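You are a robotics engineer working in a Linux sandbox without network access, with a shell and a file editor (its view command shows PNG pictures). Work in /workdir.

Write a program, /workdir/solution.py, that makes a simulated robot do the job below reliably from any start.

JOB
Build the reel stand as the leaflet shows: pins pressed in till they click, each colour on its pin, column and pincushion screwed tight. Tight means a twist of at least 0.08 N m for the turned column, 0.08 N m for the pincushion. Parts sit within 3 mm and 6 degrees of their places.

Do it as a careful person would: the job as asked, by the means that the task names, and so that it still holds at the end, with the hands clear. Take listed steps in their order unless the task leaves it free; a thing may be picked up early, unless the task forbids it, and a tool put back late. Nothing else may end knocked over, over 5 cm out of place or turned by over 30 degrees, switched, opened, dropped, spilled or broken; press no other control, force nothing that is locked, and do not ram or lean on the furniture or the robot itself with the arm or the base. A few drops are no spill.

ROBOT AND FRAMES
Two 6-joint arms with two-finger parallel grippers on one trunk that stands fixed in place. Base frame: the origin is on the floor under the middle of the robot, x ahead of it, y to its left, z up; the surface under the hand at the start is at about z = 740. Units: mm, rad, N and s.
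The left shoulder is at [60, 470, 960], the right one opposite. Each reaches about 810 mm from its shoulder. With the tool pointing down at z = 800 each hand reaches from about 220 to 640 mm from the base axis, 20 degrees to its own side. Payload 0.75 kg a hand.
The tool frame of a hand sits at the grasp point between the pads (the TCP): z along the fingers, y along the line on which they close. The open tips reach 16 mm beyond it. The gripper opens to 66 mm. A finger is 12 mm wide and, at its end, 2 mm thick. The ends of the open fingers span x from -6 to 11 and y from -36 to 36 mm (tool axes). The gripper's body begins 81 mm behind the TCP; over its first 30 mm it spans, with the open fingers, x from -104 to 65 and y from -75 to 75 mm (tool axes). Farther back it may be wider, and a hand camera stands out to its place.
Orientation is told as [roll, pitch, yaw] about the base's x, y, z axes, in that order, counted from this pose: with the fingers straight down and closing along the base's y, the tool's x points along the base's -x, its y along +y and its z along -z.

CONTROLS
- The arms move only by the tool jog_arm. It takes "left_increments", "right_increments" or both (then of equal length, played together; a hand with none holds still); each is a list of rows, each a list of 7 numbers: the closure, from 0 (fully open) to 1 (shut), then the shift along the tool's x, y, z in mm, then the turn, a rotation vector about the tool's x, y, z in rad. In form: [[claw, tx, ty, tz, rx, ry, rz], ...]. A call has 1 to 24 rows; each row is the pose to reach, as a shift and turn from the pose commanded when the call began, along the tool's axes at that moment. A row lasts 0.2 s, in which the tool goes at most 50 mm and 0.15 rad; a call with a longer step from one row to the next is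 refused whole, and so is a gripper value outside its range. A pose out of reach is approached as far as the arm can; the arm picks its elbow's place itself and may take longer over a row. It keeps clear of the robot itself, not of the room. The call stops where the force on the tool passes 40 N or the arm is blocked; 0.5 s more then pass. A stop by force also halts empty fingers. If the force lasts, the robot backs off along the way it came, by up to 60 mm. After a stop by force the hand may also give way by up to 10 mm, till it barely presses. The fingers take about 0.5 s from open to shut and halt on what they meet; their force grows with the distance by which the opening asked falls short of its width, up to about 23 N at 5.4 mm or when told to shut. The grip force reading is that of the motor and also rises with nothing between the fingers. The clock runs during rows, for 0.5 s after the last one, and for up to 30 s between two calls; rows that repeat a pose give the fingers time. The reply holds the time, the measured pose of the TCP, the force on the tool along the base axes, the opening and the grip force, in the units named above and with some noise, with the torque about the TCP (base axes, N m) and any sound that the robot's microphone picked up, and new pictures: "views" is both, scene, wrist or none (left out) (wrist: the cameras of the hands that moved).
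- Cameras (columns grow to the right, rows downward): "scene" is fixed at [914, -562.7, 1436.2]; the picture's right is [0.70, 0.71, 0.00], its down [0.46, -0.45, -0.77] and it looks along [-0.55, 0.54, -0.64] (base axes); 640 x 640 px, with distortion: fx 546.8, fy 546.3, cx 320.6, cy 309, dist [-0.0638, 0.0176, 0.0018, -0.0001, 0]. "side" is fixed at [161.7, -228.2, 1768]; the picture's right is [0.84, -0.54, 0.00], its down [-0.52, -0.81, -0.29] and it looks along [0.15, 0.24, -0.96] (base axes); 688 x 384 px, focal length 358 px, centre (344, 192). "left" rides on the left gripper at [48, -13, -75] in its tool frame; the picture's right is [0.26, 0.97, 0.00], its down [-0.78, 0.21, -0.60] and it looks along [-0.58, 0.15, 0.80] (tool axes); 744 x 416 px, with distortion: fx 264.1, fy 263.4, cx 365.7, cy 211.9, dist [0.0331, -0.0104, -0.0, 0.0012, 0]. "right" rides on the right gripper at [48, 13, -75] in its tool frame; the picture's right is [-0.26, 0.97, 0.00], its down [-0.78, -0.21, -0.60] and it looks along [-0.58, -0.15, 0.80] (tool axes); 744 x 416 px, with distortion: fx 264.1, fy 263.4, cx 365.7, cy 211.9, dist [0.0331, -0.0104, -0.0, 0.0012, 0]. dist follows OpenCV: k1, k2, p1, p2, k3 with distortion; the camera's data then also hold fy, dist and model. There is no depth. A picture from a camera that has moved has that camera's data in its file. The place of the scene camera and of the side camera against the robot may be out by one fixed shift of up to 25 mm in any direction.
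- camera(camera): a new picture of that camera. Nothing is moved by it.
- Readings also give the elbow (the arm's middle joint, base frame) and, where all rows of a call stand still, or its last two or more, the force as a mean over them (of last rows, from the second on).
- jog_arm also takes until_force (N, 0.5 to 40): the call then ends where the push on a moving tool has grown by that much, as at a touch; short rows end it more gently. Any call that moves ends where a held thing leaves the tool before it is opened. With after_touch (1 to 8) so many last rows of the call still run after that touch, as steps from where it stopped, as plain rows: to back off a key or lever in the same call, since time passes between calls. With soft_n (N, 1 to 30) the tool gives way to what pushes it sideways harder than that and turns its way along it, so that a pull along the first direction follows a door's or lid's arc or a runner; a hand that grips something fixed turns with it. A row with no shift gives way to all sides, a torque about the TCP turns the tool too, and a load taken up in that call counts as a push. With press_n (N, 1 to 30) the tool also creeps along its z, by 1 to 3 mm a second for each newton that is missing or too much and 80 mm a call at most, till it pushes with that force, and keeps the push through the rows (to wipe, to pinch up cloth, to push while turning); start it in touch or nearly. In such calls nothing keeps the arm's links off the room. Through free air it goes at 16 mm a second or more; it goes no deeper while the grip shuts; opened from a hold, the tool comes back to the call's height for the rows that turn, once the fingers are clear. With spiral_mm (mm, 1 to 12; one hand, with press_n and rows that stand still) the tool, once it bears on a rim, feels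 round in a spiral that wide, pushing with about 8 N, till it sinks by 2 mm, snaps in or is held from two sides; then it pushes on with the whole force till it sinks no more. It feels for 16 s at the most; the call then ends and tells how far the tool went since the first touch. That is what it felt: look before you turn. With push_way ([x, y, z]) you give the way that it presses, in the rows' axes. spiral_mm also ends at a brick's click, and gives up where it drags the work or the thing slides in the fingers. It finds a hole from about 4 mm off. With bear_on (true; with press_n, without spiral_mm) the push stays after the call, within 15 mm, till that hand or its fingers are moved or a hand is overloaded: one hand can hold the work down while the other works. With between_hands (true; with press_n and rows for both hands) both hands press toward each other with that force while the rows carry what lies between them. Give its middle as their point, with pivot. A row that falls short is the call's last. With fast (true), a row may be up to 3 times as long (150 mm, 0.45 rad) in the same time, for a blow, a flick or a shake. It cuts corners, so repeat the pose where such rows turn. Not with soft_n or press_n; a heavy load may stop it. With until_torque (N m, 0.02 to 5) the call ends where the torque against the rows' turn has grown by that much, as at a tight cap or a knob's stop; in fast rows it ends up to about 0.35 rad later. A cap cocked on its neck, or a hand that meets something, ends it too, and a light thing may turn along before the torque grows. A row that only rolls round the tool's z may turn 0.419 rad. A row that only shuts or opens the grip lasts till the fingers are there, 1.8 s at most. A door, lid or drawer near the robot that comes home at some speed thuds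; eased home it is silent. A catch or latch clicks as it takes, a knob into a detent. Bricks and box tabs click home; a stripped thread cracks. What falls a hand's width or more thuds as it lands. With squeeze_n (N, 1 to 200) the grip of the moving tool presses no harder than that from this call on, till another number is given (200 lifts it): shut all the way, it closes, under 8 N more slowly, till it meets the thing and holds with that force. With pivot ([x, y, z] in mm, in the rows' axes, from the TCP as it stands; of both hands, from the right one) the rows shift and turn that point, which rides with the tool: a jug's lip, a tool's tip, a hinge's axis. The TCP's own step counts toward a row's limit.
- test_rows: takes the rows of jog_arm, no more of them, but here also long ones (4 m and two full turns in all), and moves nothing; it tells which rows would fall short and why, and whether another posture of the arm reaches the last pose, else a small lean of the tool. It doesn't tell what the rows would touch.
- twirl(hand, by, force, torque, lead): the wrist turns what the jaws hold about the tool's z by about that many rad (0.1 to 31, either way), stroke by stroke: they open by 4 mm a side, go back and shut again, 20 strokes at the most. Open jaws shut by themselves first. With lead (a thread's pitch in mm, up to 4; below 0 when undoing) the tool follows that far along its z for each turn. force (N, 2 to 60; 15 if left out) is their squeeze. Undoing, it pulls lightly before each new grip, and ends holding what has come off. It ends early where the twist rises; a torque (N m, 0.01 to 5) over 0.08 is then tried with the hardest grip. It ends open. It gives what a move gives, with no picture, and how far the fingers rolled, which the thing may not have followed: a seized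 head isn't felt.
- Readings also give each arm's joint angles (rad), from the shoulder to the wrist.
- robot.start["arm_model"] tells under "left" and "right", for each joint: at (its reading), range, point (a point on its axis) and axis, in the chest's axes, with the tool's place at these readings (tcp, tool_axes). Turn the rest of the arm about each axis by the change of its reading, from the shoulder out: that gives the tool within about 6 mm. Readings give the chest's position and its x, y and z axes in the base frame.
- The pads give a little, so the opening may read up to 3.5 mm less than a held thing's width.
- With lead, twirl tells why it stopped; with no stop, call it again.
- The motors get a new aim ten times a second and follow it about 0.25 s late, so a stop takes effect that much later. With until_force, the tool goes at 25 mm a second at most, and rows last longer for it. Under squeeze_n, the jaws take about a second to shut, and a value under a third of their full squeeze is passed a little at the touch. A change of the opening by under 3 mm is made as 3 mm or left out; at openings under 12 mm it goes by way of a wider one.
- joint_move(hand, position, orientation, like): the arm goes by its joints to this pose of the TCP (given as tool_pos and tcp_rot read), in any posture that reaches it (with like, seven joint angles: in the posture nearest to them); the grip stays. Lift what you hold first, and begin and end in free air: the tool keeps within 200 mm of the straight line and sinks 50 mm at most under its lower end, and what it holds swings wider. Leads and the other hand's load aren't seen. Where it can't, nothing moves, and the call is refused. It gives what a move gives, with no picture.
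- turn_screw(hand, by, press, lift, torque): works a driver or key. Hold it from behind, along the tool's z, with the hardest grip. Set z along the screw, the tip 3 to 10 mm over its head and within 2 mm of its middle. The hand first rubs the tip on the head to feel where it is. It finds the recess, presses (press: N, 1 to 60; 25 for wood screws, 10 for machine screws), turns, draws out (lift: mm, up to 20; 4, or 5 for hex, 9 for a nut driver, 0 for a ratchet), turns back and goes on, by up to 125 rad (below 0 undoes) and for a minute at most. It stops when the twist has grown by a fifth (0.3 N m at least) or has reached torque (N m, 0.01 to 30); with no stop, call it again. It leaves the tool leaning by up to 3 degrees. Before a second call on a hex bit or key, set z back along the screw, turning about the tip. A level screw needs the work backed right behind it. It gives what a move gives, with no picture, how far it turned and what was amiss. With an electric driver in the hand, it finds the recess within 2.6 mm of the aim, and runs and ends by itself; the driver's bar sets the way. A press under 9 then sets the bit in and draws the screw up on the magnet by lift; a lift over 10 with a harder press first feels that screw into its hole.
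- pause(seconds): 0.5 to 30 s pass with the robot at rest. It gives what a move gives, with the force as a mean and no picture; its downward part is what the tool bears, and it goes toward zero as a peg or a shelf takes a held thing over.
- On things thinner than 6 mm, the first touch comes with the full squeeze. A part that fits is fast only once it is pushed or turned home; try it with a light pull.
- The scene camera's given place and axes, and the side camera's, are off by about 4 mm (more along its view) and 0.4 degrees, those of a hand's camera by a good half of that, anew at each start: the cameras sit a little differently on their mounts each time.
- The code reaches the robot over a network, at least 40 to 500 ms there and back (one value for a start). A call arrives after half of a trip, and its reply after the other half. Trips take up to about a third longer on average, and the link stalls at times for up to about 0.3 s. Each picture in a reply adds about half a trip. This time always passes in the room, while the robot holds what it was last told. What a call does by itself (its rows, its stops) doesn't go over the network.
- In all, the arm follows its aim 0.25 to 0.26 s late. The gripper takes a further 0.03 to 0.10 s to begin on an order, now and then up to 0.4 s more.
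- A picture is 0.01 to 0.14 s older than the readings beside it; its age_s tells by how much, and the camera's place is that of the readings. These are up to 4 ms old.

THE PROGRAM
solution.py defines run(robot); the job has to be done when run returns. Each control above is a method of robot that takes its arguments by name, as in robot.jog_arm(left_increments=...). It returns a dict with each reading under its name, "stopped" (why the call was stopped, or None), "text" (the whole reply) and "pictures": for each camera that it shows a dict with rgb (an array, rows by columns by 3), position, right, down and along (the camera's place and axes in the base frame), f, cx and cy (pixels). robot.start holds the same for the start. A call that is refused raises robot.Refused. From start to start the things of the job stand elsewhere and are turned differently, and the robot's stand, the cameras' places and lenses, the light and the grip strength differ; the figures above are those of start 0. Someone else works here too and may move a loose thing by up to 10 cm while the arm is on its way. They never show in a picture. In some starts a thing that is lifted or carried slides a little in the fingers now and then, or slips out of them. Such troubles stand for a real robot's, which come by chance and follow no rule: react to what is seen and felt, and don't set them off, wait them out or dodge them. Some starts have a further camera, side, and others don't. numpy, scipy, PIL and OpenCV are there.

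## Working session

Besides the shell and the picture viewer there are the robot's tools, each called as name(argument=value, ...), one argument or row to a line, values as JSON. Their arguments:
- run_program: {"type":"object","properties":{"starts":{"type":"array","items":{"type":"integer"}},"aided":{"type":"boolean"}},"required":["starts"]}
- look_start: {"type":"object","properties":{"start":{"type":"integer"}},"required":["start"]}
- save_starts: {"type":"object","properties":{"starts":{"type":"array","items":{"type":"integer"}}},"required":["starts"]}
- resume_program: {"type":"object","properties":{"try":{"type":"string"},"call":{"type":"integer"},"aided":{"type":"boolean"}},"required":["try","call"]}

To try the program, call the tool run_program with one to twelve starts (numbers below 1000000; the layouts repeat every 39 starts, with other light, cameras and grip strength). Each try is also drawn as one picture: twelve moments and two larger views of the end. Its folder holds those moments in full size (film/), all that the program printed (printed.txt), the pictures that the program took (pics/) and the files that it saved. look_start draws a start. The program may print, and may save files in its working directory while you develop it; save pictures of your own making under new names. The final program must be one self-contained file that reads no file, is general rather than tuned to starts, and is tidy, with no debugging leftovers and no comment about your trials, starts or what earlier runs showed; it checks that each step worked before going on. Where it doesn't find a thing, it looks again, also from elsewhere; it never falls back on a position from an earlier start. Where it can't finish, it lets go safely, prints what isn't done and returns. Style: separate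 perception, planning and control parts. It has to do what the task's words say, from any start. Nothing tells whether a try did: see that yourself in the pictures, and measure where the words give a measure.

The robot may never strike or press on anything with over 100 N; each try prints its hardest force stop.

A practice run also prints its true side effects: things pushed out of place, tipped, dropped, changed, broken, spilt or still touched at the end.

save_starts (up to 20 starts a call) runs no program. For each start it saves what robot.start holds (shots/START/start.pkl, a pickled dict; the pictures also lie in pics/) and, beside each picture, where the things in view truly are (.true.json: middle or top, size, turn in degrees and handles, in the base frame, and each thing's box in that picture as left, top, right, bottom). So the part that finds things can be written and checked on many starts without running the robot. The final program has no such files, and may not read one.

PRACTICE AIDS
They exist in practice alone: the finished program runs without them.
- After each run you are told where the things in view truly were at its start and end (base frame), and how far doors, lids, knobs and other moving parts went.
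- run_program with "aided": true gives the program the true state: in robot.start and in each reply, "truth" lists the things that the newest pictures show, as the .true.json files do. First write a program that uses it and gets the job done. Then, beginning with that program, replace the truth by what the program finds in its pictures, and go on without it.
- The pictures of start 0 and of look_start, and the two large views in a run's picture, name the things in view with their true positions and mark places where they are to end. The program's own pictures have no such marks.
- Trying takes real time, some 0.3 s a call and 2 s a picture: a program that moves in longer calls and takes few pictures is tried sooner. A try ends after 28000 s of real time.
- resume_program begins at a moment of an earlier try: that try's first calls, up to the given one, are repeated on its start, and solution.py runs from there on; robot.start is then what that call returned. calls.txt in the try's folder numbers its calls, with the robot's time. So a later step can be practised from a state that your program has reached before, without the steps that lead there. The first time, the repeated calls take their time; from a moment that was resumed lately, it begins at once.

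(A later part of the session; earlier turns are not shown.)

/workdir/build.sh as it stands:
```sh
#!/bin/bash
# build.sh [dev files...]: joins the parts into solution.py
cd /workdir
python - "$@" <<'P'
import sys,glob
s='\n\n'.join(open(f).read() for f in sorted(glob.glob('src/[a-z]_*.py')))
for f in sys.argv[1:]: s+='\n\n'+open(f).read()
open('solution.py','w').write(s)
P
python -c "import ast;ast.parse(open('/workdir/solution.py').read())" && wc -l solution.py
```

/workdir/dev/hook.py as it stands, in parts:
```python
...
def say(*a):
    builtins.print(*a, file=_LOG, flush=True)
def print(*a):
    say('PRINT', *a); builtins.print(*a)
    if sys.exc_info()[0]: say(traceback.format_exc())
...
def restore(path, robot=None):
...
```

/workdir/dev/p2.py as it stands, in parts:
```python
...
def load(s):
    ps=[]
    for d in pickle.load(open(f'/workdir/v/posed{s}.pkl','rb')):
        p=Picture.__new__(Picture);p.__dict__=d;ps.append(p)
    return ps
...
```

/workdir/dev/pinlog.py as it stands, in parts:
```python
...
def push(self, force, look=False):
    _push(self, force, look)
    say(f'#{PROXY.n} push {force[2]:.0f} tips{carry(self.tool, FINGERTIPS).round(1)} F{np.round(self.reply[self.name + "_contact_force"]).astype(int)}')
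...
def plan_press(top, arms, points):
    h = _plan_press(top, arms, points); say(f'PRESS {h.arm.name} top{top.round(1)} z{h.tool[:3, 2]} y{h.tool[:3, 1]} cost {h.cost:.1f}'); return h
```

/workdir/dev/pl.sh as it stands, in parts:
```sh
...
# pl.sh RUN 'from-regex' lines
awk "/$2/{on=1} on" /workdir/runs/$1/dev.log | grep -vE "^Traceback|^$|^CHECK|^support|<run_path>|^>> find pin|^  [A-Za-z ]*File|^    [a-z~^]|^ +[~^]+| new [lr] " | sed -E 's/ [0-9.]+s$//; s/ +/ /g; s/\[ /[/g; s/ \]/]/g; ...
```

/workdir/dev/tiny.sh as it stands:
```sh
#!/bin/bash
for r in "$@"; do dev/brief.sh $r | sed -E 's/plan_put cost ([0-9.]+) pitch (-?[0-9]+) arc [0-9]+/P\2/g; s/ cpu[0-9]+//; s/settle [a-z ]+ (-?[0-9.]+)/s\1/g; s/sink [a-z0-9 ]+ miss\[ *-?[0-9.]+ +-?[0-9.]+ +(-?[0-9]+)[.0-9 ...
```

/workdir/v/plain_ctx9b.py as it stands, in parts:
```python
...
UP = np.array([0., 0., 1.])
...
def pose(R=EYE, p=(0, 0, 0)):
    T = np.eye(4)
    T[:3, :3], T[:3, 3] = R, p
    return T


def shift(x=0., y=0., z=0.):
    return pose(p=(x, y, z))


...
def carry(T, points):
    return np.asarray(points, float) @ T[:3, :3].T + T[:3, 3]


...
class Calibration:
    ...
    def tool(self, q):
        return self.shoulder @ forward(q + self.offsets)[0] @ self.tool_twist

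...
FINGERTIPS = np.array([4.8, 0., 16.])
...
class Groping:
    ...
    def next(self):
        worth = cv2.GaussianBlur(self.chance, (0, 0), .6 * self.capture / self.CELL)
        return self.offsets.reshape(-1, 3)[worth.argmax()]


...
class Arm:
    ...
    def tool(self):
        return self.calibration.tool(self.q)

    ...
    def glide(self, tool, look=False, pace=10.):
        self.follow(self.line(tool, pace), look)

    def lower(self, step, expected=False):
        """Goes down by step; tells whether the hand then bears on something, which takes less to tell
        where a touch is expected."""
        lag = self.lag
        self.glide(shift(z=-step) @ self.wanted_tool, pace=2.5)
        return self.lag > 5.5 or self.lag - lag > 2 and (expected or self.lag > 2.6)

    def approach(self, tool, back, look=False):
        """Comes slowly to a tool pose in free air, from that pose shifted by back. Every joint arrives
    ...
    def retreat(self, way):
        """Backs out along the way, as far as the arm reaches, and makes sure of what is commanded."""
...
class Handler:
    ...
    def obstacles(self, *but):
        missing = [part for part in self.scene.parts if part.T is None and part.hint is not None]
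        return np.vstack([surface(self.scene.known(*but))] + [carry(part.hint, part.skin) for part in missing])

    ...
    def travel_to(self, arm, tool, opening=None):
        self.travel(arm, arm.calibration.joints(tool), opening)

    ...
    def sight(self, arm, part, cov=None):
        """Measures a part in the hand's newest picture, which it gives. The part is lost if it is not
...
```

```bash
cd /workdir && for r in 026_start273 026_start304 026_start302; do echo "#### $r"; grep -E "^=====|PRESS| push |!!!|PRINT|tilt [0-9]+$|lower True" runs/$r/dev.log | awk '/PRESS/{on=1} /=====/{on=0; print} on' | sed -E 's/ [0-9.]+s$//; s/ +/ /g; s/\[ /[/g; s/ \]/]/g; s/PIN \[[^]]*\] //; s/#[0-9]+ //; s/ F\[.*//; s/push //; s/tips//; s/>> lower True/touch/; s/jog_arm !!! None//' | tr '\n' ';' | sed 's/;=====*/\n=/g; s/;PRESS/\n  PRESS/g' | cut -c1-520; echo; done
```

```text
#### 026_start273
========== finding the stand t0 cpu0
= finding the parts t5 cpu1
= pin for the blue reel t39 cpu30
  PRESS right top[44.8 -44.9 73.1] z[0.08 0.04 -1.] y[-0.5 0.87 0.] cost 0.2; rel[0. 0. 1.4] tilt 0;touch [47.5 -43.7 73.7] lag 3.7;-10 [47.8 -43.5 73.5];-14 [45.7 -45.1 73.8]; snap;-18 [45.8 -44.9 72.7];0 [48.9 -42.2 79.6]; rel[0. 0. 0.4] tilt 0
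= pin for the green reel t172 cpu40
  PRESS right top[45.1 44.6 73.1] z[0.24 0.24 -0.94] y[-0.71 0.71 0.] cost 1.3; rel[0. 0. 1.4] tilt 0;touch [46.2 45. 74.4] lag 4.3;-10 [44.8 44.2 72.1];-14 [43.8 42.7 71.2];-18 [34.4 34.6 44.3];0 [42.3 41.5 61.2]; rel[-2. -1. 1.4] tilt 6;PRINT pin for the green reel: the pin did not click
= pin for the green reel t275 cpu45
  PRESS right top[44.8 44.9 73.1] z[0.33 0.09 -0.94] y[-0.26 0.97 0.] cost 1.5; rel[-2. -1. 1.4] tilt 6;touch [42.9 44.2 74.2] lag 4.4;-10 [42.6 44.1 73.8]; snap;-14 [41.5 42.6 71.4];0 [41.1 42.5 72.4]; rel[0. 0. -0.6] tilt 0
= pin for the yellow reel t297 cpu46
  PRESS right top[-44.1 -43.6 72.9] z[0. 0. -1.] y[-0.71 0.71 0.] cost 0.0; rel[0. 0. 1.4] tilt 0;touch [-42.8 -43.9 73.4] lag 3.5;-10 [-43.1 -45.8 73.4]; snap;-14 [-43.8 -45.4 72.2];0 [-44.7 -45.9 72.7]; rel[1. 0. 0.4] tilt 0
= pin for the red reel t443 cpu57
  PRESS right top[-44.1 44.4 72.9] z[0.06 0.06 -1.] y[-0.71 0.71 0.] cost 0.1; rel[1. 0. 1.4] tilt 0;touch [-43.2 46.7 74.3] lag 4.4;-10 [-43.8 45.4 73.9];-14 [-44.1 45.1 73.8]; snap;-18 [-45.2 44.8 72.8];0 [-44.3 45.3 73.3]; rel[1. 0. 0.4] tilt 0;

#### 026_start304
========== finding the stand t0 cpu0
= finding the parts t4 cpu1
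= pin for the blue reel t36 cpu30
  PRESS right top[44.9 -44.3 73.1] z[0.22 0.13 -0.97] y[-0.5 0.87 0.] cost 0.9; rel[0. 0. 1.4] tilt 0;touch [46.8 -44.7 74.1] lag 4.0;-10 [45.5 -46. 74.];-14 [45.9 -46.1 73.9]; snap;-18 [45. -45.1 73.];0 [46.6 -44.2 76.9]; rel[0. 0. 0.4] tilt 0
= pin for the green reel t171 cpu37
  PRESS right top[45.3 45.2 73.2] z[0.35 0.35 -0.87] y[-0.71 0.71 0.] cost 2.9; rel[1. 0. 1.4] tilt 0;touch [46.2 44.7 71.4] lag 1.2;-10 [39.9 39.8 56.8];0 [42.6 42.5 60.2]; rel[-1. -2. 1.4] tilt 5;PRINT pin for the green reel: the pin did not click
= pin for the green reel t292 cpu45
  PRESS right top[45.1 45.1 73.2] z[0.48 0.13 -0.87] y[-0.26 0.97 0.] cost 3.3; rel[-1. -2. 1.4] tilt 5;touch [43.6 41.2 69.1] lag -0.8;-10 [36.3 36.4 52.6];0 [40.4 38. 56.4]; rel[1. 0. 1.4] tilt 0;PRINT pin for the green reel: the pin did not click
= pin for the green reel t322 cpu46
  PRESS right top[45.2 45.2 73.2] z[0.25 0.43 -0.87] y[-0.87 0.5 0.] cost 3.6; rel[1. 0. 1.4] tilt 0;-10 [39.9 41.5 66.1];0 [41. 44.5 68.3]; rel[3. 0. 1.4] tilt 5;PRINT pin for the green reel: the pin did not click
= pin for the green reel t354 cpu46
  PRESS right top[50.5 44.6 73.] z[0.43 0.25 -0.87] y[-0.5 0.87 0.] cost 4.1; rel[3. 0. 1.4] tilt 5;touch [50.1 45.3 72.5] lag 2.4;-10 [44. 39.9 57.2];0 [48.4 42.7 64.6]; rel[1. 2. 1.4] tilt 5;PRINT pin for the green reel: the pin did not click
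= pin for the green reel t372 cpu47
  PRESS right top[45.7 49.6 73.1] z[0.29 0.5 -0.82] y[-0.87 0.5 0.] cost 4.9; rel[1. 2. 1.4] tilt 5;touch [47.1 49.2 73.6] lag 3.4;-10 [46.8 45.1 70.6];-14 [39.8 38.6 47.];0 [43.8 42.3 54.]; rel[-1. 0. 1.4] tilt 5;PRINT pin for the green reel: the pin did not click
= pin for the green reel t392 cpu47
  PRESS right top[41.8 44.6 72.9] z[0.21 0.37 -0.91] y[0.87 -0.5 0.] cost 4.3; rel[-1. 0. 1.4] tilt 5;PRINT pin for the green reel: the pin 3 is not where it was
= pin for the green reel t406 cpu47
  PRESS right top[45.6 45.6 73.2] z[0.5 0.29 -0.82] y[-0.5 0.87 0.] cost 4.8; rel[-1. 0. 1.4] tilt 5;touch [46.6 44. 76.6] lag 3.4;touch [47.8 46.4 76.7] lag 3.5;-10 [46.7 45.3 76.1]; snap;-14 [46.4 44.8 75.2];0 [46.8 45.3 75.7]; rel[1. 1. 0.4] tilt 0
= pin for the yellow reel t451 cpu48
  PRESS right top[-43.9 -44.3 73.] z[0. 0. -1.] y[-0.5 0.87 0.] cost 0.0; rel[1. 1. 1.4] tilt 0;touch [-42.3 -43.3 73.8] lag 3.8;-10 [-42.9 -44.8 73.8];-14 [-42.8 -45. 73.7]; snap;-18 [-43.7 -44.9 72.7];0 [-42.9 -44.1 72.8]; rel[1. 1. 0.4] tilt 0
= pin for the red reel t562 cpu55
  PRESS right top[-43.9 45. 73.] z[0.12 0.12 -0.98] y[-0.71 0.71 0.] cost 0.7; rel[1. 1. 1.4] tilt 0;touch [-42.3 47.1 74.3] lag 4.3;-10 [-42.5 45.8 74.1]; snap;-14 [-43.1 45.3 73.1];0 [-43. 45.3 74.1]; rel[1. 1. 0.4] tilt 0;

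#### 026_start302
========== finding the stand t0 cpu0
= finding the parts t5 cpu1
= pin for the blue reel t40 cpu30
= pin for the blue reel t195 cpu42
= pin for the blue reel t312 cpu49
  PRESS right top[45.2 -45.5 73.1] z[0.12 0.12 -0.98] y[-0.71 0.71 0.] cost 0.7; rel[1. 0. 1.4] tilt 0;touch [45.3 -44.4 74.3] lag 4.2;-10 [44.8 -44.9 74.];-14 [44.7 -45.9 73.9]; snap;-18 [44.3 -45.8 73.1];0 [44.6 -45.7 75.5]; rel[1. 0. 0.4] tilt 0
= pin for the green reel t472 cpu59
  PRESS left top[45.5 43.8 73.1] z[0.3 -0.3 -0.91] y[0.71 0.71 0.] cost 2.2; rel[1. 0. 1.4] tilt 0;touch [48.3 41.5 74.7] lag 4.6;-10 [48.1 41.6 74.4]; snap;-14 [45.9 43.7 73.4];0 [48.9 41. 76.4]; rel[1. 0. 0.4] tilt 0
= pin for the yellow reel t569 cpu64
  PRESS right top[-44.1 -46. 73.] z[0. 0. -1.] y[-0.71 0.71 0.] cost 0.0; rel[1. -1. 1.4] tilt 0;touch [-41.4 -44.1 73.9] lag 3.9;-10 [-41.8 -44.6 73.8]; snap;-14 [-42.2 -44.9 72.5];0 [-43.1 -45.8 72.8]; rel[1. 0. 0.4] tilt 0
= pin for the red reel t669 cpu69
  PRESS left top[-43.8 44.3 73.] z[0.12 -0.12 -0.98] y[0.71 0.71 0.] cost 0.5; rel[-2. -8. -15.6] tilt 90;0 [-45.6 43. 66.]; rel[-2. -8. -15.6] tilt 90;PRINT pin for the red reel: the pin did not click
= pin for the red reel t730 cpu70
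  PRESS right top[-44. 43.4 73.] z[0.12 0.12 -0.98] y[-0.71 0.71 0.] cost 0.6; rel[-2. -8. -15.6] tilt 90;PRINT pin for the red reel: the pin 3 is not where it was
= pin for the red reel t747 cpu70
= pin for the red reel t760 cpu72
= pin for the red reel t785 cpu80
= pin for the red reel t817 cpu90
= pin for the red reel t854 cpu103
= pin for the red reel t897 cpu113;
```

```bash
cd /workdir && grep -E "^=====|>> sink|plan_put|line_up|REFIT|PRINT|relax|lower|tilt 9" runs/026_start302/dev.log | sed -E 's/ [0-9.]+s$//; s/ +/ /g; s/\[ /[/g; s/ \]/]/g; s/>> //; s/ entry.*//; s/lower False tips\[[^]]*\] lag /f/; s/lower True tips\[[^]]*\] lag /T/; s/line_up miss/\nLU/' | tr '\n' ' ' | sed 's/LU/\nLU/g; s/=====*/\n=/g' | cut -c1-260 | head -70
```

```text
= finding the stand t0 cpu0 
= finding the parts t5 cpu1 
= pin for the blue reel t40 cpu30 plan_put cost 0.1 pitch 10 arc 0  
LU[0.46 0.16 12.3] offset[0. 0.] f1.1 T4.4 sink pin 3 miss[0.52 -0.09 10.08] REFIT track_load pin 3 d[0.3 -0.3 0.9] [-0.2 -0.4 -0.] err[0.1 0.5 0.6] tilt 0/2 yaw -15/-105  
LU[-0.18 -0.18 12.04] offset[-0.66 0.04] f2.2 T5.1 sink pin 3 miss[0.03 -0.58 10.73] REFIT track_load pin 3 d[0.5 -0.6 1.2] [-1. -1.2 -0.] err[-0.2 0.3 2.4] tilt 1/4 yaw -15/-105  
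LU[-0.93 0.7 11.83] offset[-0.87 0.93] T3.1 sink pin 3 miss[-0.93 0.7 11.73]  
LU[0.81 0.1 12.] offset[0.19 1.28] T2.8 sink pin 3 miss[0.81 0.1 11.4] REFIT track_load pin 3 d[-0. -0. 0.9] [0.2 -0.1 -0.] err[-0.7 0.1 2.5] tilt 0/8 yaw -16/-108  
LU[-1.66 0.18 12.67] offset[-1.41 0.13] T3.8 sink pin 3 miss[-1.66 0.18 12.58]  
LU[0.24 1.9 12.4] offset[0.12 1.54] T3.6 sink pin 3 miss[0.24 1.9 12.2] REFIT track_load pin 3 d[0. -0. 3.] [0.1 -0.1 -0.] err[-0.5 0.8 5.4] tilt 0/17 yaw -15/-119  
LU[-0.95 -0.88 14.91] offset[-0.7 -1.01] T3.0 sink pin 3 miss[-0.95 -0.88 14.81]  
LU[0.56 1.48 12.23] offset[0.07 0.74] T3.4 sink pin 3 miss[0.56 1.48 12.03] PRINT pin for the blue reel: the pin 3 does not go in 
= pin for the blue reel t195 cpu42 plan_put cost 1.4 pitch 8 arc 0 plan_put cost 1.4 pitch 8 arc 0  
LU[0.46 0.36 12.16] offset[0. 0.] T3.5 sink pin 3 miss[0.46 0.36 12.06]  
LU[-0.74 -0.82 11.83] offset[-0.63 -0.38] T3.2 sink pin 3 miss[-0.74 -0.82 11.83]  
LU[-0.82 0.75 11.51] offset[-0.46 0.53] f2.6 T5.6 sink pin 3 miss[-0.78 0.74 11.42]  
LU[0.47 -0.52 11.23] offset[0.73 -0.64] f2.4 T5.4 sink pin 3 miss[0.72 -0.71 11.02]  
LU[0.37 1.01 11.39] offset[0.47 0.82] f2.1 T5.1 sink pin 3 miss[1.03 0.1 10.68]  
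LU[0.86 0.34 13.27] offset[-0.85 0.37] f2.8 T5.8 sink pin 3 miss[0.66 0.14 11.37]  
LU[-1.58 0.68 10.81] offset[-1.88 0.3] f0.2 T2.9 sink pin 3 miss[-1.58 0.78 8.5]  
LU[-0.51 1.8 10.31] offset[-0.39 1.51] f0.8 f2.7 T5.4 sink pin 3 miss[-0.76 1.7 8.01] PRINT pin for the blue reel: the pin 3 does not go in 
= pin for the blue reel t312 cpu49 plan_put cost 1.4 pitch 8 arc 0 plan_put cost 1.4 pitch 8 arc 0  
LU[0.53 0.03 12.38] offset[0. 0.] f2.0 T4.9 sink pin 3 miss[0.58 0.33 10.49]  
LU[-1.21 -0.48 10.38] offset[-0.69 -0.36] f-1.1 f0.6 f2.5 f3.8 f4.3 T7.2 sink pin 3 miss[-4.93 -6.18 0.98] relax pad[-49.9 37.7 35.3] open 19.6 plan_put cost 0.7 pitch 30 arc 0  
LU[0.36 -0.85 12.46] offset[0. 0.] f0.7 T3.3 sink pin 4 miss[-0.63 -0.74 8.88]  
LU[0.55 0.28 12.01] offset[0.52 0.57] f0.5 f1.2 f1.2 f1.6 T4.6 sink pin 4 miss[-0.24 -0.06 1.32] relax pad[-42.2 -49.3 45.8] open 19.6 REFIT track_load pin 4 d[0. 0. 1.] [0.1 0. -0.] err[0.5 0.4 0.4] tilt 1/1 yaw -60/-150 plan_put cost 0.1 pitch 15 arc 0  
LU[-0.14 0.04 12.31] offset[0. 0.] f0.5 f0.3 f0.5 f0.7 T3.6 sink pin 4 miss[0.58 -0.56 0.51] relax pad[45.9 -44.9 40.8] open 19.6 f1.2 T4.2 
= pin for the green reel t472 cpu59 plan_put cost 0.4 pitch 30 arc 0  
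LU[-0.23 -0.07 11.7] offset[0. 0.] f0.8 T3.4 sink pin 2 miss[-0.68 -0.38 9.01]  
LU[0.79 0.3 11.04] offset[0.74 0.39] f0.8 T3.2 sink pin 2 miss[0.37 -0.42 8.75]  
LU[-0.18 1.37 9.64] offset[0.36 1.3] f1.0 f1.8 f1.6 f1.4 T4.3 sink pin 2 miss[0.34 0.35 0.86] relax pad[46.7 43.8 41.6] open 19.6 f1.7 T4.6 
= pin for the yellow reel t569 cpu64 plan_put cost 0.5 pitch 30 arc 0  
LU[-0.34 -0.28 10.45] offset[0. 0.] f1.6 f3.4 T6.3 sink pin 1 miss[0.15 -0.69 8.86]  
LU[-0.18 0.92 10.6] offset[-0.08 0.75] f2.0 T4.1 sink pin 1 miss[-0.15 -0.63 9.72]  
LU[-0.16 1.14 13.14] offset[-0. 1.46] f1.1 f2.9 f2.0 f2.7 f4.4 T7.3 sink pin 1 miss[0.22 -0.61 0.87] relax pad[-43.2 -47.3 41.] open 19.6 f0.7 T3.9 
= pin for the red reel t669 cpu69  PIN [-47. 37. 29.] rel[-2. -8. -15.6] tilt 90 f-2.1 f-0.6 f-0.4 f-6.1 f0.3 f0.2 f-1.5 f-2.1 f-0.3 f-0.3 f0.3 f0.2 f0.4 f-1.0 f-0.3 f-0.2  PIN [-47. 37. 29.] rel[-2. -8. -15.6] tilt 90 PRINT pin for the red reel: the pin did n
= pin for the red reel t730 cpu70 relax pad[-45.6 44.3 101.1] open 14.0  PIN [-47. 37. 29.] rel[-2. -8. -15.6] tilt 90 PRINT pin for the red reel: the pin 3 is not where it was 
= pin for the red reel t747 cpu70 relax pad[-45.2 41.8 95.3] open 14.0 find pin 3 [-48.38 47.04 18.02] err[-1.4 10. -11.] tilt 90/90 yaw -81/-84 PRINT pin for the red reel: no grip brings the pin 3 to its place 
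= pin for the red reel t760 cpu72 relax pad[-14.1 -58.2 96.] open 66.1 find pin 3 [-32.52 34.5 17.96] err[14.5 -2.5 -11.] tilt 90/90 yaw -175/-84  PIN [-47. 37. 29.] rel[-2. -8. -15.6] tilt 90 #295 see r q0.71 n724 tool[-0. 0. 0.] base[1.4 -0.6] | pin 3 q0.30 
= pin for the red reel t785 cpu80 relax pad[-32.4 12.3 65.9] open 19.6 find pin 3 [-30.84 35.71 17.93] err[16.2 -1.3 -11.1] tilt 92/90 yaw -180/-84  PIN [-47. 37. 29.] rel[-2. -8. -15.6] tilt 90  PIN [-47. 37. 29.] rel[-2. -8. -15.6] tilt 90 PRINT pin for the 
= pin for the red reel t817 cpu90 relax pad[-33.1 14.6 66.8] open 20.2 find pin 3 [-30.9 35.46 17.96] err[16.1 -1.5 -11.] tilt 91/90 yaw -177/-84  PIN [-47. 37. 29.] rel[-2. -8. -15.6] tilt 90 #309 see r q0.75 n688 tool[-0. 0. -0.] base[1.1 -0.7] | pin 3 q0.36
= pin for the red reel t854 cpu103 relax pad[-34.9 38.3 64.9] open 19.9  PIN [-47. 37. 29.] rel[-2. -8. -15.6] tilt 90  PIN [-47. 37. 29.] rel[-2. -8. -15.6] tilt 90  PIN [-47. 37. 29.] rel[-2. -8. -15.6] tilt 90 #317 see r q0.72 n685 tool[0. 0. 0.] base[1.3 -
= pin for the red reel t897 cpu113 relax pad[-46.1 37. 28.6] open 23.8 
```

```bash
cd /workdir && cat dev/x1.py | cut -c1-260; for r in runs/00[4-9]* runs/010*; do echo "## $r $(ls $r | tr '\n' ' ')"; done; grep -nE "snap|pop" runs/00[5-9]*/dev.log runs/010*/dev.log runs/00[3-5]*/printed.txt 2>/dev/null | cut -c1-200 | head -30
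```

```text
def experiment(robot):
    variant = START() // 39
    b = Builder(robot); sc = b.scene
    sc.parts.remove(sc.thimble); sc.column.T = shift(55, -140); sc.column.cov = spread(1, .01)
    b.survey()
    checkpoint(b, 'survey')
    def tell(tag): say(tag, 'miss', b.miss(arm, seat()), 'tilt', np.degrees((arm.tool @ arm.in_hand)[:2, 2]), 'F', arm.reply.get(arm.name + '_mean force'), 'T', arm.reply[arm.name + '_ft_torque'], 'open', arm.opening, arm.reply[arm.name + '_grasp_force'])
    def truth(name): say('TRUE', [(t['centre'], t.get('tilt'), t.get('yaw')) for t in true_things(name)])
    def builtin(**k):
        arm.send([arm.aim] * 3, look=True, push_way=(arm.tool[:3, :3].T @ -UP).tolist(), **k); say(arm.reply['text'][:300])
    if variant == 3:
        part = sc.column; seat = lambda: sc.base.T @ shift(z=BASE_TOP)
        hop = plan_hop(part, 0, Place(seat(), STUD_TOP - BASE_TOP), [], b.arms, b.obstacles(part))
        arm = hop.arm; say('hop', arm.name, hop.cost, np.degrees(np.arcsin(-hop.put[2, 0])))
        b.pick(part, hop); b.line_up(arm, hop, seat); checkpoint(b, 'over'); tell('lined')
        for k in range(7):
            lag = b.lower(arm, 3); tell(f'lag {lag:.1f}')
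            if lag > 2.5: break
        arm.hold(look=True); b.see_load(arm); tell('seen'); truth('column'); checkpoint(b, 'on')
        for k in range(10):
            arm._read(robot.twirl(hand=arm.name, by=3.14, force=20, lead=1., torque=.12)); say(arm.reply['text']); tell('twirl')
            if 'twist' in arm.reply['text'] and k > 1: break
        return
    for pin, colour in ((sc.pins[0], 'red'), (sc.pins[1], 'green')):
        seat = lambda: sc.base.T @ shift(*socket_at(LARGE_REELS[colour]), PIN_SEAT)
        hop = plan_hop(pin, HOLDER_TOP, Place(seat(), BOSS_TOP - PIN_SEAT), [], b.arms, b.obstacles(pin))
        arm = hop.arm; say('hop', arm.name, hop.cost, np.degrees(np.arcsin(-hop.put[2, 0])))
        b.pick(pin, hop)
        for attempt in range(3):
            b.line_up(arm, hop, seat); tell('lined')
            for k in range(5):
                lag = b.lower(arm, 3.5); tell(f'lag {lag:.1f}')
                if lag > 2: break
            if b.miss(arm, seat())[2] < 6: break
        arm.hold(look=True); b.see_load(arm); tell('seen'); truth('reel pin'); checkpoint(b, 'in_' + colour)
        arm.wanted = arm.q
        if variant == 0:
            for F in (8, 12, 16, 20, 24): arm.push(-UP * F); tell(f'F{F}')
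        if variant == 1:
            builtin(press_n=20, spiral_mm=3); tell('spiral'); arm.aim = arm.aim_for(arm.q) 
            arm.set_posture(arm.q)
        if variant < 2: arm.wanted = arm.q; arm.push(np.zeros(3), look=True); b.see_load(arm); tell('seen'); truth('reel pin')
        b.let_go(arm); pin.T = seat() @ shift(z=1.5); sc.see(arm, {pin: spread(1, .03)}); say('pin', (inv(seat()) @ pin.T)[:3, 2:].T); truth('reel pin')
        checkpoint(b, 'free_' + colour)
        top = lambda h: pose(hop.put[:3, :3], carry(pin.T, (0, 0, 57)) + UP * h) @ shift(-4.5, 0, -16)
        arm.glide(top(15)); arm.hold(0., squeeze_n=200)
        for k in range(2): arm.approach(top(3), 13 * UP, look=True); sc.see(arm, {pin: spread(.5, .01)})
        def tell2(tag): say(tag, 'tip', (arm.tool - top(0))[:3, 3], 'F', arm.reply.get(arm.name + '_mean force'))
        b.lower(arm, 5); tell2('touch'); arm.wanted = arm.q
        for F in (8, 12, 16, 20, 24, 28, 32, 36):
            arm.push(-UP * F); tell2(f'F{F}')
            if 'click' in arm.reply['text'] or (arm.tool - top(0))[2, 3] < -8: break
        arm.push(np.zeros(3)); arm.glide(top(20), look=True); sc.see(arm, {pin: spread(1, .03)}); say('pin', (inv(seat()) @ pin.T)[:3, 2:].T); truth('reel pin')
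## runs/004_start0 calls.txt film film.png log.pkl pics printed.txt solution.py 
## runs/005_start0 calls.txt film film.png log.pkl pics printed.txt solution.py 
## runs/006_start1 calls.txt film film.png log.pkl pics printed.txt solution.py 
## runs/006_start13 calls.txt film film.png log.pkl pics printed.txt solution.py 
## runs/006_start4 calls.txt film film.png log.pkl pics printed.txt solution.py 
## runs/006_start8 calls.txt film film.png log.pkl pics printed.txt solution.py 
## runs/007_start12 calls.txt film film.png log.pkl pics printed.txt solution.py 
## runs/007_start22 calls.txt film film.png log.pkl pics printed.txt solution.py 
## runs/007_start29 calls.txt film film.png log.pkl pics printed.txt solution.py 
## runs/007_start3 calls.txt film film.png log.pkl pics printed.txt solution.py 
## runs/007_start38 calls.txt film film.png log.pkl pics printed.txt solution.py 
## runs/007_start5 calls.txt film film.png log.pkl pics printed.txt solution.py 
## runs/008_start1 calls.txt film film.png log.pkl pics printed.txt solution.py 
## runs/008_start4 calls.txt film film.png log.pkl pics printed.txt solution.py 
## runs/009_start1 calls.txt film film.png log.pkl pics printed.txt solution.py 
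## runs/009_start4 calls.txt film film.png log.pkl pics printed.txt solution.py 
## runs/010_start0 calls.pkl calls.txt dev.log film film.png moves.pkl pics printed.txt see solution.py state survey.pkl 
## runs/010_start12 calls.pkl calls.txt dev.log film film.png moves.pkl pics printed.txt see solution.py state survey.pkl 
```

```bash
cd /workdir && for r in runs/01[2-4]*; do echo "## $r $(grep -c 'def builtin' $r/solution.py)"; done; grep -l "F20\|F16" runs/01*/dev.log runs/00*/printed.txt; for r in runs/013*; do echo "## $r"; grep -E "^F[0-9]|^lag|^lined|^seen|^spiral|!!!|^pin |^touch|^hop|spiral|sank" $r/dev.log | cut -c1-200 | head -60; done
```

```text
## runs/012_start12 0
## runs/013_start12 1
## runs/013_start129 1
## runs/013_start51 1
## runs/013_start90 1
## runs/014_start12 0
## runs/014_start51 0
## runs/014_start90 0
runs/013_start12/dev.log
runs/013_start90/dev.log
## runs/013_start12
hop left 2.0660405406732845 5.002032522624271
lined miss [ 0.94 -1.93 11.56] tilt [-0.16  0.16] F None T [0.02, 0.02, -0.03] open 4.8 32.3
lag 1.6 miss [ 0.82 -1.57  9.79] tilt [-0.21  0.25] F None T [0.2, 0.07, -0.02] open 4.8 32.1
lag 5.0 miss [ 1.15 -2.07  9.68] tilt [-0.31  0.39] F None T [0.18, 0.08, 0.03] open 4.8 32.0
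lined miss [-1.39  1.12 10.24] tilt [ 0.19 -0.1 ] F None T [0.02, -0.02, -0.02] open 4.8 32.3
lag 1.1 miss [-1.36  1.1   9.31] tilt [ 0.19 -0.12] F None T [0.16, 0.1, 0.0] open 4.8 32.2
lag 4.5 miss [-1.26  1.    9.21] tilt [ 0.19 -0.12] F None T [0.15, 0.06, 0.0] open 4.8 32.3
lined miss [ 0.26  0.2  11.47] tilt [ 0.12 -0.04] F None T [0.04, 0.02, -0.06] open 4.8 32.6
lag 1.3 miss [ 0.25 -0.04  9.47] tilt [0.09 0.02] F None T [0.11, 0.01, -0.02] open 4.8 31.8
lag 4.6 miss [ 0.48 -0.26  9.29] tilt [0.04 0.11] F None T [0.2, 0.07, -0.01] open 4.8 32.0
seen miss [ 1.1  -1.82  9.87] tilt [-0.54  1.06] F [-0.9, 1.36, 8.85] T [0.21, 0.06, -0.03] open 4.8 31.5
F8 miss [ 1.24 -2.09 10.46] tilt [-0.59  1.17] F [1.81, -2.28, 8.11] T [0.05, 0.05, -0.02] open 4.8 32.5
F12 miss [ 0.9  -1.62  9.87] tilt [-0.54  1.06] F [0.2, 0.63, 9.08] T [-0.07, -0.09, -0.03] open 4.8 31.2
F16 miss [ 0.94 -1.62  9.74] tilt [-0.49  1.23] F [3.06, -3.36, 14.55] T [0.06, -0.03, 0.01] open 4.8 32.3
F20 miss [ 0.27 -0.74  9.17] tilt [-0.52  1.08] F [2.48, -1.7, 17.22] T [-0.09, -0.09, -0.04] open 4.8 31.6
F24 miss [-4.44  7.59 -2.87] tilt [ 0.77 -0.75] F [0.16, 1.46, 16.85] T [0.05, -0.05, 0.0] open 4.8 32.3
seen miss [-4.9   7.71 -2.8 ] tilt [ 1.78 -3.06] F [2.37, -2.92, 0.59] T [0.04, 0.0, 0.01] open 4.8 31.6
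pin [[-0.    0.    1.  ]
touch tip [-0.05  0.13 -2.42] F None
F8 tip [-4.12  4.72 -9.39] F [-1.26, 1.8, 0.7]
pin [[-0.01  0.01  1.  ]
hop left 2.4875299722357775 20.00606081573313
lined miss [-0.01  0.52 11.07] tilt [ 0.   -0.71] F None T [0.03, 0.06, -0.01] open 4.8 32.3
lag -0.0 miss [-0.62  0.79  8.24] tilt [ 0.38 -0.9 ] F None T [0.04, -0.13, 0.02] open 4.8 32.0
lag -0.2 miss [-0.53  0.78  4.55] tilt [ 0.34 -0.94] F None T [-0.02, 0.0, 0.03] open 4.8 32.0
lag 0.2 miss [-0.37  0.74  1.43] tilt [ 0.38 -0.89] F None T [0.05, 0.03, 0.04] open 4.8 31.8
lag 3.5 miss [-0.16  0.26  1.24] tilt [ 0.29 -0.82] F None T [0.1, 0.08, 0.1] open 4.8 32.3
seen miss [-0.41  0.38  1.05] tilt [ 0.29 -0.48] F [-2.06, 2.14, 6.57] T [0.13, 0.09, 0.02] open 4.8 32.0
F8 miss [-0.15  0.07  1.31] tilt [ 0.13 -0.36] F [0.99, -1.32, 6.91] T [-0.07, -0.13, 0.01] open 4.8 31.9
F12 miss [-0.16  0.09  1.08] tilt [ 0.28 -0.21] F [2.18, -2.12, 10.63] T [-0.07, -0.18, 0.0] open 4.8 31.6
F16 miss [-0.11  0.23  0.99] tilt [ 0.16 -0.16] F [4.08, -3.36, 12.97] T [-0.04, -0.05, -0.02] open 4.8 32.0
F20 miss [-1.4   2.1  -0.21] tilt [ 0.59 -0.63] F [2.49, -2.41, 15.91] T [-0.14, -0.2, -0.02] open 4.8 32.0
F24 miss [-1.4   2.24 -1.  ] tilt [ 0.6 -0.7] F [3.03, -3.15, 19.32] T [-0.06, -0.1, -0.03] open 4.8 31.9
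seen miss [-2.25  2.44 -0.74] tilt [ 1.21 -0.39] F [-1.25, 0.81, 1.84] T [-0.02, 0.09, -0.04] open 4.8 31.8
pin [[ 0.01 -0.    1.  ]
touch tip [ 0.74 -1.37  1.95] F None
F8 tip [ 0.3  -2.07  1.51] F [3.15, -3.45, 9.01]
F12 tip [-0.77 -0.67  1.14] F [-1.59, 0.94, 11.88]
F16 tip [-0.15  0.23  0.67] F [1.18, -0.37, 14.58]
F20 tip [-0.22  0.39  0.43] F [0.44, 0.52, 19.53]
F24 tip [-0.51  0.8   0.33] F [0.31, -0.11, 23.11]
F28 tip [-0.23  0.68  0.23] F [3.42, -2.65, 27.34]
F32 tip [-1.07  1.38 -1.25] F [4.43, -4.51, 31.62]
F36 tip [-1.01  1.19 -0.36] F [1.24, -0.67, 35.1]
pin [[-0.01  0.01  1.  ]
## runs/013_start129
hop right 2.1003054800824796 9.99126659777986
lined miss [ 0.44  0.18 16.34] tilt [-0.   -0.03] F None T [-0.04, 0.07, -0.06] open 23.4 32.9
lag -0.4 miss [ 0.19 -0.61 12.1 ] tilt [-0.2  -0.06] F None T [0.11, -0.02, -0.01] open 23.4 32.6
lag -0.5 miss [-0.6  -1.53  9.05] tilt [0.11 0.13] F None T [0.06, 0.02, -0.01] open 23.4 33.0
lag -0.9 miss [-0.64 -0.93  5.6 ] tilt [0.08 0.13] F None T [-0.13, 0.14, -0.02] open 23.4 33.3
lag 2.8 miss [-0.48 -0.86  6.27] tilt [0.07 0.1 ] F None T [-0.14, 0.16, -0.04] open 23.4 32.4
seen miss [-0.16 -0.62  5.7 ] tilt [0.13 0.11] F [-3.12, -3.7, 6.84] T [-0.12, 0.14, 0.01] open 23.4 33.2
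## runs/013_start51
hop left 2.0658749198182145 4.999327728189952
lined miss [ 0.79  1.08 11.45] tilt [ 0.09 -0.32] F None T [0.02, 0.0, -0.06] open 4.7 25.2
lag 0.5 miss [1.18 0.84 8.74] tilt [ 0.07 -0.27] F None T [0.1, 0.03, -0.01] open 4.7 25.0
lag 3.0 miss [ 1.91 -0.92  7.67] tilt [-0.14  0.17] F None T [0.22, 0.0, 0.0] open 4.7 24.6
lined miss [-0.05 -0.91 12.78] tilt [-0.03  0.27] F None T [0.05, -0.01, -0.04] open 4.7 24.9
lag 1.2 miss [-0.11 -1.42  9.38] tilt [-0.04  0.41] F None T [0.08, 0.05, 0.0] open 4.7 24.5
lag 4.0 miss [ 0.17 -1.58  8.67] tilt [-0.17  0.45] F None T [0.14, 0.11, 0.01] open 4.7 25.2
lined miss [ 1.21 -0.94 12.59] tilt [-0.19 -0.03] F None T [0.03, 0.0, -0.05] open 4.7 25.5
lag 0.9 miss [ 0.52 -0.52  9.08] tilt [-0.12  0.09] F None T [0.06, 0.01, -0.01] open 4.7 24.8
lag 5.3 miss [ 0.89 -1.17 10.02] tilt [-0.24  0.25] F None T [0.15, 0.07, -0.02] open 4.7 25.4
seen miss [ 0.54 -0.04  8.99] tilt [-0.3  -0.16] F [-1.66, 2.66, 7.35] T [0.14, 0.08, 0.0] open 4.7 25.2
#43 jog_arm stopped in row 3 (left hand): it sank and bears again, or is held from two sides; the commanded pose is now the measured one ['the left tool went since the first touch: [-0.5, -0.2, -16.1]
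    builtin(press_n=20, spiral_mm=3); tell('spiral'); arm.aim = arm.aim_for(arm.q)
<run_path>.Trouble: the left arm was stopped: stopped in row 3 (left hand): it sank and bears again, or is held from two sides; the commanded pose is now the measured one
## runs/013_start90
hop left 2.0659510554733753 5.000761389505744
lined miss [-0.76 -0.47 11.08] tilt [ 0.14 -0.1 ] F None T [0.04, 0.0, -0.02] open 4.7 28.1
lag 1.3 miss [-0.01 -1.11  9.53] tilt [-0.02  0.13] F None T [0.0, 0.05, -0.03] open 4.7 28.2
lag 4.7 miss [ 0.07 -1.22  9.43] tilt [-0.    0.14] F None T [0.16, 0.12, -0.04] open 4.7 28.0
lined miss [ 0.47  0.14 10.94] tilt [-0.07 -0.15] F None T [0.06, -0.04, -0.04] open 4.7 27.9
lag 1.3 miss [ 0.79 -0.38  9.48] tilt [-0.12  0.17] F None T [0.11, 0.05, 0.0] open 4.7 28.1
lag 4.7 miss [ 1.2  -1.    9.43] tilt [-0.2   0.27] F None T [0.18, 0.1, -0.01] open 4.7 27.9
lined miss [ 0.77 -0.77 11.64] tilt [-0.16  0.01] F None T [0.02, 0.07, -0.03] open 4.7 27.9
lag 1.7 miss [ 0.65 -0.74  9.89] tilt [-0.17  0.02] F None T [0.12, 0.09, 0.02] open 4.7 27.7
lag 5.2 miss [ 0.77 -1.01  9.88] tilt [-0.23  0.12] F None T [0.19, 0.08, 0.01] open 4.7 27.5
seen miss [ 0.4  -0.4   9.34] tilt [-0.29  0.27] F [-2.56, 3.68, 8.05] T [0.16, 0.1, 0.01] open 4.7 28.2
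pin [[0.   0.   1.  ]
touch tip [-0.06  0.02 -2.02] F None
F8 tip [-2.41  3.38 -7.43] F [0.27, -0.38, 1.0]
F12 tip [ -5.73   7.53 -16.9 ] F [-2.53, 3.52, 0.85]
pin [[-0.04 -0.    1.  ]
hop left 2.4866155396571528 20.0172141212859
lined miss [-2.61  2.24 10.22] tilt [ 0.39 -0.48] F None T [0.01, -0.01, -0.05] open 4.7 28.0
lag 1.8 miss [-0.19  0.23  9.99] tilt [-0.07 -0.04] F None T [0.1, 0.13, -0.05] open 4.7 27.8
lag 4.4 miss [ 0.77 -0.57  9.13] tilt [-0.29  0.14] F None T [0.18, 0.16, -0.04] open 4.7 28.3
lined miss [-1.58  0.53  9.74] tilt [ 0.13 -0.16] F None T [0.1, -0.01, -0.01] open 4.7 27.8
lag 0.7 miss [-0.77 -0.78  8.91] tilt [-0.07  0.11] F None T [0.04, 0.04, 0.01] open 4.7 28.3
lag 4.1 miss [ 0.01 -0.76  8.82] tilt [-0.23  0.18] F None T [0.15, 0.14, 0.0] open 4.7 27.9
lined miss [-0.06  0.3  14.27] tilt [-0.22  0.22] F None T [-0.06, -0.03, -0.06] open 4.7 28.3
lag 0.6 miss [-0.09 -0.16  8.8 ] tilt [-0.07  0.09] F None T [0.05, 0.01, 0.0] open 4.7 28.0
lag 1.0 miss [ 0.28 -1.    5.69] tilt [-0.12  0.14] F None T [0.01, 0.02, 0.02] open 4.7 27.7
lag 0.9 miss [ 0.66 -0.58  2.09] tilt [-0.14  0.05] F None T [0.04, 0.03, -0.01] open 4.7 28.1
lag 3.1 miss [ 1.07 -1.45  0.77] tilt [0.02 0.04] F None T [0.1, 0.07, -0.03] open 4.7 28.5
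seen miss [ 0.54 -0.57  0.49] tilt [0.25 0.72] F [-4.09, 4.62, 4.33] T [0.07, 0.09, -0.02] open 4.7 27.8
pin [[ 0.01  0.    1.  ]
touch tip [ 1.17 -1.03  1.73] F None
F8 tip [-0.18  0.55  1.31] F [-2.86, 2.79, 6.58]
F12 tip [-0.06  0.5   0.39] F [-0.24, 0.08, 9.51]
F16 tip [0.44 0.04 0.51] F [-1.03, 1.22, 15.85]
F20 tip [0.15 0.34 0.43] F [-0.4, 0.74, 18.98]
F24 tip [0.25 0.34 0.33] F [1.71, -2.38, 22.85]
F28 tip [0.14 0.53 0.23] F [2.35, -2.37, 27.03]
F32 tip [-0.06  0.83  0.13] F [3.54, -3.78, 31.34]
F36 tip [-0.16  1.03  0.03] F [4.46, -4.37, 35.28]
pin [[-0.01  0.01  1.  ]
```

```bash
cd /workdir && cat > /tmp/h.py <<'E'
import pickle,sys,glob,numpy as np
def calls(run):
    f=open(f'runs/{run}/calls.pkl','rb')
    while True:
        try: yield pickle.load(f)
        except EOFError: return
for r in ('013_start12','013_start90'):
    for n,name,k,rep in calls(r):
        if rep.get('heard') or 'snap' in rep['text'] or 'click' in rep['text']: print(r,n,rep.get('heard'),rep.get('left_opening'),rep.get('left_contact_force'))
for r in sorted(glob.glob('runs/02[126]*')):
    r=r[5:]; g={'left':[], 'right':[]}; sn=[]
    for n,name,k,rep in calls(r):
        for a in g:
            if 3.5<rep.get(a+'_opening',0)<6: g[a].append(rep[a+'_grasp_force'])
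        if rep.get('heard') and 'snap' in str(rep['heard']):
            a='left' if 'left_increments' in k else 'right'
            sn.append(f"{a[0]}{rep[a+'_opening']:.0f}/{rep[a+'_contact_force'][2]:.0f}")
    print(r,{a:round(float(np.median(v)),1) if v else None for a,v in g.items()},sn)
E
python /tmp/h.py
```

```text
013_start12 87 snap 0.0 [-1.2, 1.4, 14.6]
013_start90 93 snap 0.0 [-1.9, 2.7, 15.5]
021_start197 {'left': 32.9, 'right': 33.0} ['r0/12', 'r0/15', 'r0/17', 'r0/17', 'r47/1']
021_start198 {'left': 20.0, 'right': 20.0} ['r0/11', 'r0/14', 'r0/14', 'r0/14', 'l48/0', 'l31/1']
021_start199 {'left': 32.9, 'right': 33.0} ['r0/14', 'r0/13', 'r0/-1', 'r0/13', 'r0/16', 'r48/0']
021_start200 {'left': 33.0, 'right': 33.0} ['r0/13', 'r0/15', 'r0/16', 'r0/15', 'r48/1', 'l31/2', 'r0/13']
021_start202 {'left': 33.0, 'right': 32.9} ['r0/14', 'r0/14', 'r0/17', 'r0/13', 'l48/0']
021_start203 {'left': 28.0, 'right': None} ['r0/14', 'r0/-2', 'l0/18', 'r0/12', 'l0/14', 'r48/1']
021_start207 {'left': 33.0, 'right': None} ['r0/12', 'l0/13', 'r0/17', 'l0/13', 'l48/0', 'l47/2']
021_start212 {'left': 33.0, 'right': 33.0} ['r0/14', 'r0/14', 'r0/17', 'r0/14', 'r0/15']
021_start215 {'left': 29.0, 'right': 29.0} ['r0/17', 'r0/18', 'r0/18', 'r0/16', 'l48/1']
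021_start216 {'left': 32.9, 'right': 32.9} ['r0/14', 'r0/13', 'r0/18', 'r0/12']
021_start221 {'left': 22.0, 'right': 22.0} ['r0/12', 'r0/14', 'r0/-2', 'r0/17', 'r0/16', 'l48/1']
021_start233 {'left': 33.0, 'right': 32.9} ['r0/11', 'l0/17', 'r0/14', 'l0/14']
022_start247 {'left': 32.9, 'right': 33.1} ['r0/19', 'r0/18', 'r0/16', 'r0/18']
022_start250 {'left': 20.0, 'right': 20.1} ['r0/14', 'r0/13', 'r0/16', 'r0/13', 'l48/2']
022_start252 {'left': 33.0, 'right': 32.9} ['r0/17', 'r0/15', 'r0/14', 'r0/13', 'r48/2', 'r0/17']
022_start256 {'left': 33.1, 'right': None} ['r0/12', 'l0/18', 'r0/14', 'l0/17']
022_start257 {'left': 33.0, 'right': 33.0} ['r0/16', 'l0/14', 'r0/12', 'r0/17']
022_start258 {'left': 27.0, 'right': 26.7} ['r0/15', 'l0/13', 'r0/17', 'l0/10', 'r48/0']
022_start259 {'left': 21.1, 'right': 21.0} ['r0/12', 'r0/18', 'r0/16', 'r0/13']
022_start261 {'left': 33.1, 'right': 33.1} ['r0/14', 'r0/12', 'r0/14', 'r0/16']
022_start262 {'left': 33.0, 'right': 33.0} ['r0/16', 'r0/13', 'r0/19', 'r0/13']
022_start264 {'left': 28.0, 'right': 28.0} ['r0/12', 'r0/20', 'r0/18', 'r0/14', 'r48/1', 'l48/1']
022_start266 {'left': 22.0, 'right': 22.1} ['r0/17', 'r0/12', 'r0/12', 'r0/16', 'l48/1', 'r0/14']
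022_start268 {'left': 33.0, 'right': None} ['r0/14', 'l0/14', 'r0/13', 'l0/14', 'l48/0', 'l0/14', 'l48/0']
026_start273 {'left': 33.0, 'right': 33.0} ['r0/15', 'r0/11', 'r0/14', 'r0/18']
026_start284 {'left': 32.0, 'right': 31.9} ['r0/12']
026_start302 {'left': 25.0, 'right': 25.1} ['r0/17', 'l0/15', 'r0/14']
026_start304 {'left': 23.0, 'right': 22.9} ['r0/18', 'r0/14', 'r0/19', 'r0/14']
```

```bash
cd /workdir && ls runs/026_start284/state runs/026_start304/state runs/026_start273/state | tr '\n' ' '; cat > dev/y1.py <<'E'
def experiment(robot):
    b = restore('/workdir/runs/026_start284/state/0141.pkl'); sc = b.scene
    arm = b.arms[1]; arm.wanted = arm.q; arm.retreat(20 * UP)
    pin = next(p for p, pl in b.places.items() if pl is b.sockets['blue'])
    hold = plan_press(carry(pin.T, UP * pin.height), [arm], b.obstacles(pin))
    def over(h, dy=0): return pose(hold.tool[:3, :3], carry(pin.T, UP * pin.height) + UP * h) @ shift(*-FINGERTIPS) @ shift(y=dy)
    def gap(): return (hold.tool[:3, :3].T @ (carry(arm.tool, FINGERTIPS) - carry(pin.T, UP * pin.height))).round(1)
    b.travel_to(arm, over(18), 0.); b.sight(arm, pin)
    for opening, dys in ((0, (0, 1, -1, 2, -2, 3, -3)), (4, (0, 1, -1, 2, -2, 3, -3)), (3, (0, 1.5, -1.5)), (5, (0, 1.5, -1.5))):
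        arm.glide(over(15)); arm.hold(12.); arm.hold(float(opening), look=True); b.sight(arm, pin)
        for dy in dys:
            arm.approach(over(3, dy), 10 * UP); g = [gap()]
            while True:
                borne = arm.lower(3, expected=gap()[2] > -1.5); g.append(gap())
                if borne or gap()[2] > 6: break
            o = arm.opening; arm.wanted = arm.q; p = []
            if gap()[2] < 6:
                for f in (10, 16):
                    arm.push(-UP * f); p.append((gap(), arm.opening))
                    if gap()[2] > 6: break
            say('RESULT', opening, dy, 'down', *g, o, 'push', *[f'{a}{c}' for a, c in p])
            arm.push(np.zeros(3)); arm.glide(over(12))
E
./build.sh dev/hook.py dev/pinlog.py dev/y1.py
```

```text
runs/026_start273/state: 0000.pkl 0003.pkl 0013.pkl 0058.pkl 0101.pkl 0113.pkl 0175.pkl  runs/026_start284/state: 0000.pkl 0003.pkl 0013.pkl 0064.pkl 0141.pkl 0158.pkl 0169.pkl 0186.pkl 0200.pkl 0219.pkl 0238.pkl 0243.pkl  runs/026_start304/state: 0000.pkl 0003.pkl 0013.pkl 0060.pkl 0111.pkl 0127.pkl 0143.pkl 0153.pkl 0164.pkl 0169.pkl 0187.pkl 0233.pkl 2489 solution.py
```

resume_program(
  try="026_start284",
  call=141,
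  aided=true,
)

```text
start 284: the program ran to its end; ended at 615 s after 144 calls; force stops 0; side effects: none; picture: runs/027_start284/film.png
truly, at the start (base frame, mm): large reel middle [425.0, 127.0, 767.0], turned -146.0 degrees; large reel middle [485.0, 107.0, 767.0], turned 6.0 degrees; large reel middle [300.0, 150.0, 767.0], turned 165.0 degrees; large reel middle [446.0, 190.0, 767.0], turned 20.0 degrees; small reel middle [405.0, -334.0, 760.0], turned -115.0 degrees; small reel middle [525.0, -303.0, 760.0], turned 113.0 degrees; small reel middle [298.0, -202.0, 760.0], turned -107.0 degrees; upper tier middle [489.0, -409.0, 765.0], turned 95.0 degrees; silver thimble middle [429.0, -275.0, 757.0], turned 17.0 degrees; reel pin middle [543.0, 225.0, 774.0], turned -90.0 degrees; reel pin middle [543.0, 170.0, 774.0], turned -90.0 degrees; reel pin middle [543.0, 115.0, 774.0], turned -90.0 degrees; reel pin middle [543.0, 60.0, 774.0], turned -90.0 degrees; turned column middle [548.0, -230.0, 807.0], turned -90.0 degrees; pincushion middle [361.0, -106.0, 766.0], turned -3.0 degrees; stand parts board middle [448.0, -90.0, 749.0], turned -90.0 degrees
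truly, at the end (base frame, mm): large reel middle [425.0, 127.0, 767.0], turned -146.0 degrees; large reel middle [485.0, 107.0, 767.0], turned 6.0 degrees; large reel middle [300.0, 150.0, 767.0], turned 165.0 degrees; large reel middle [446.0, 190.0, 767.0], turned 20.0 degrees; small reel middle [405.0, -334.0, 760.0], turned -115.0 degrees; small reel middle [525.0, -303.0, 760.0], turned 113.0 degrees; small reel middle [298.0, -202.0, 760.0], turned -107.0 degrees; upper tier middle [489.0, -409.0, 765.0], turned 95.0 degrees; silver thimble middle [429.0, -275.0, 757.0], turned 17.0 degrees; reel pin middle [543.0, 225.0, 774.0], turned -90.0 degrees; reel pin middle [543.0, 170.0, 774.0], turned -90.0 degrees; reel pin middle [517.0, -137.0, 772.0], turned -73.0 degrees; reel pin middle [539.0, -46.0, 792.0], turned -37.0 degrees; turned column middle [548.0, -230.0, 807.0], turned -90.0 degrees; pincushion middle [361.0, -106.0, 766.0], turned -3.0 degrees; stand foot middle [494.0, -90.0, 760.0], turned -90.0 degrees
```

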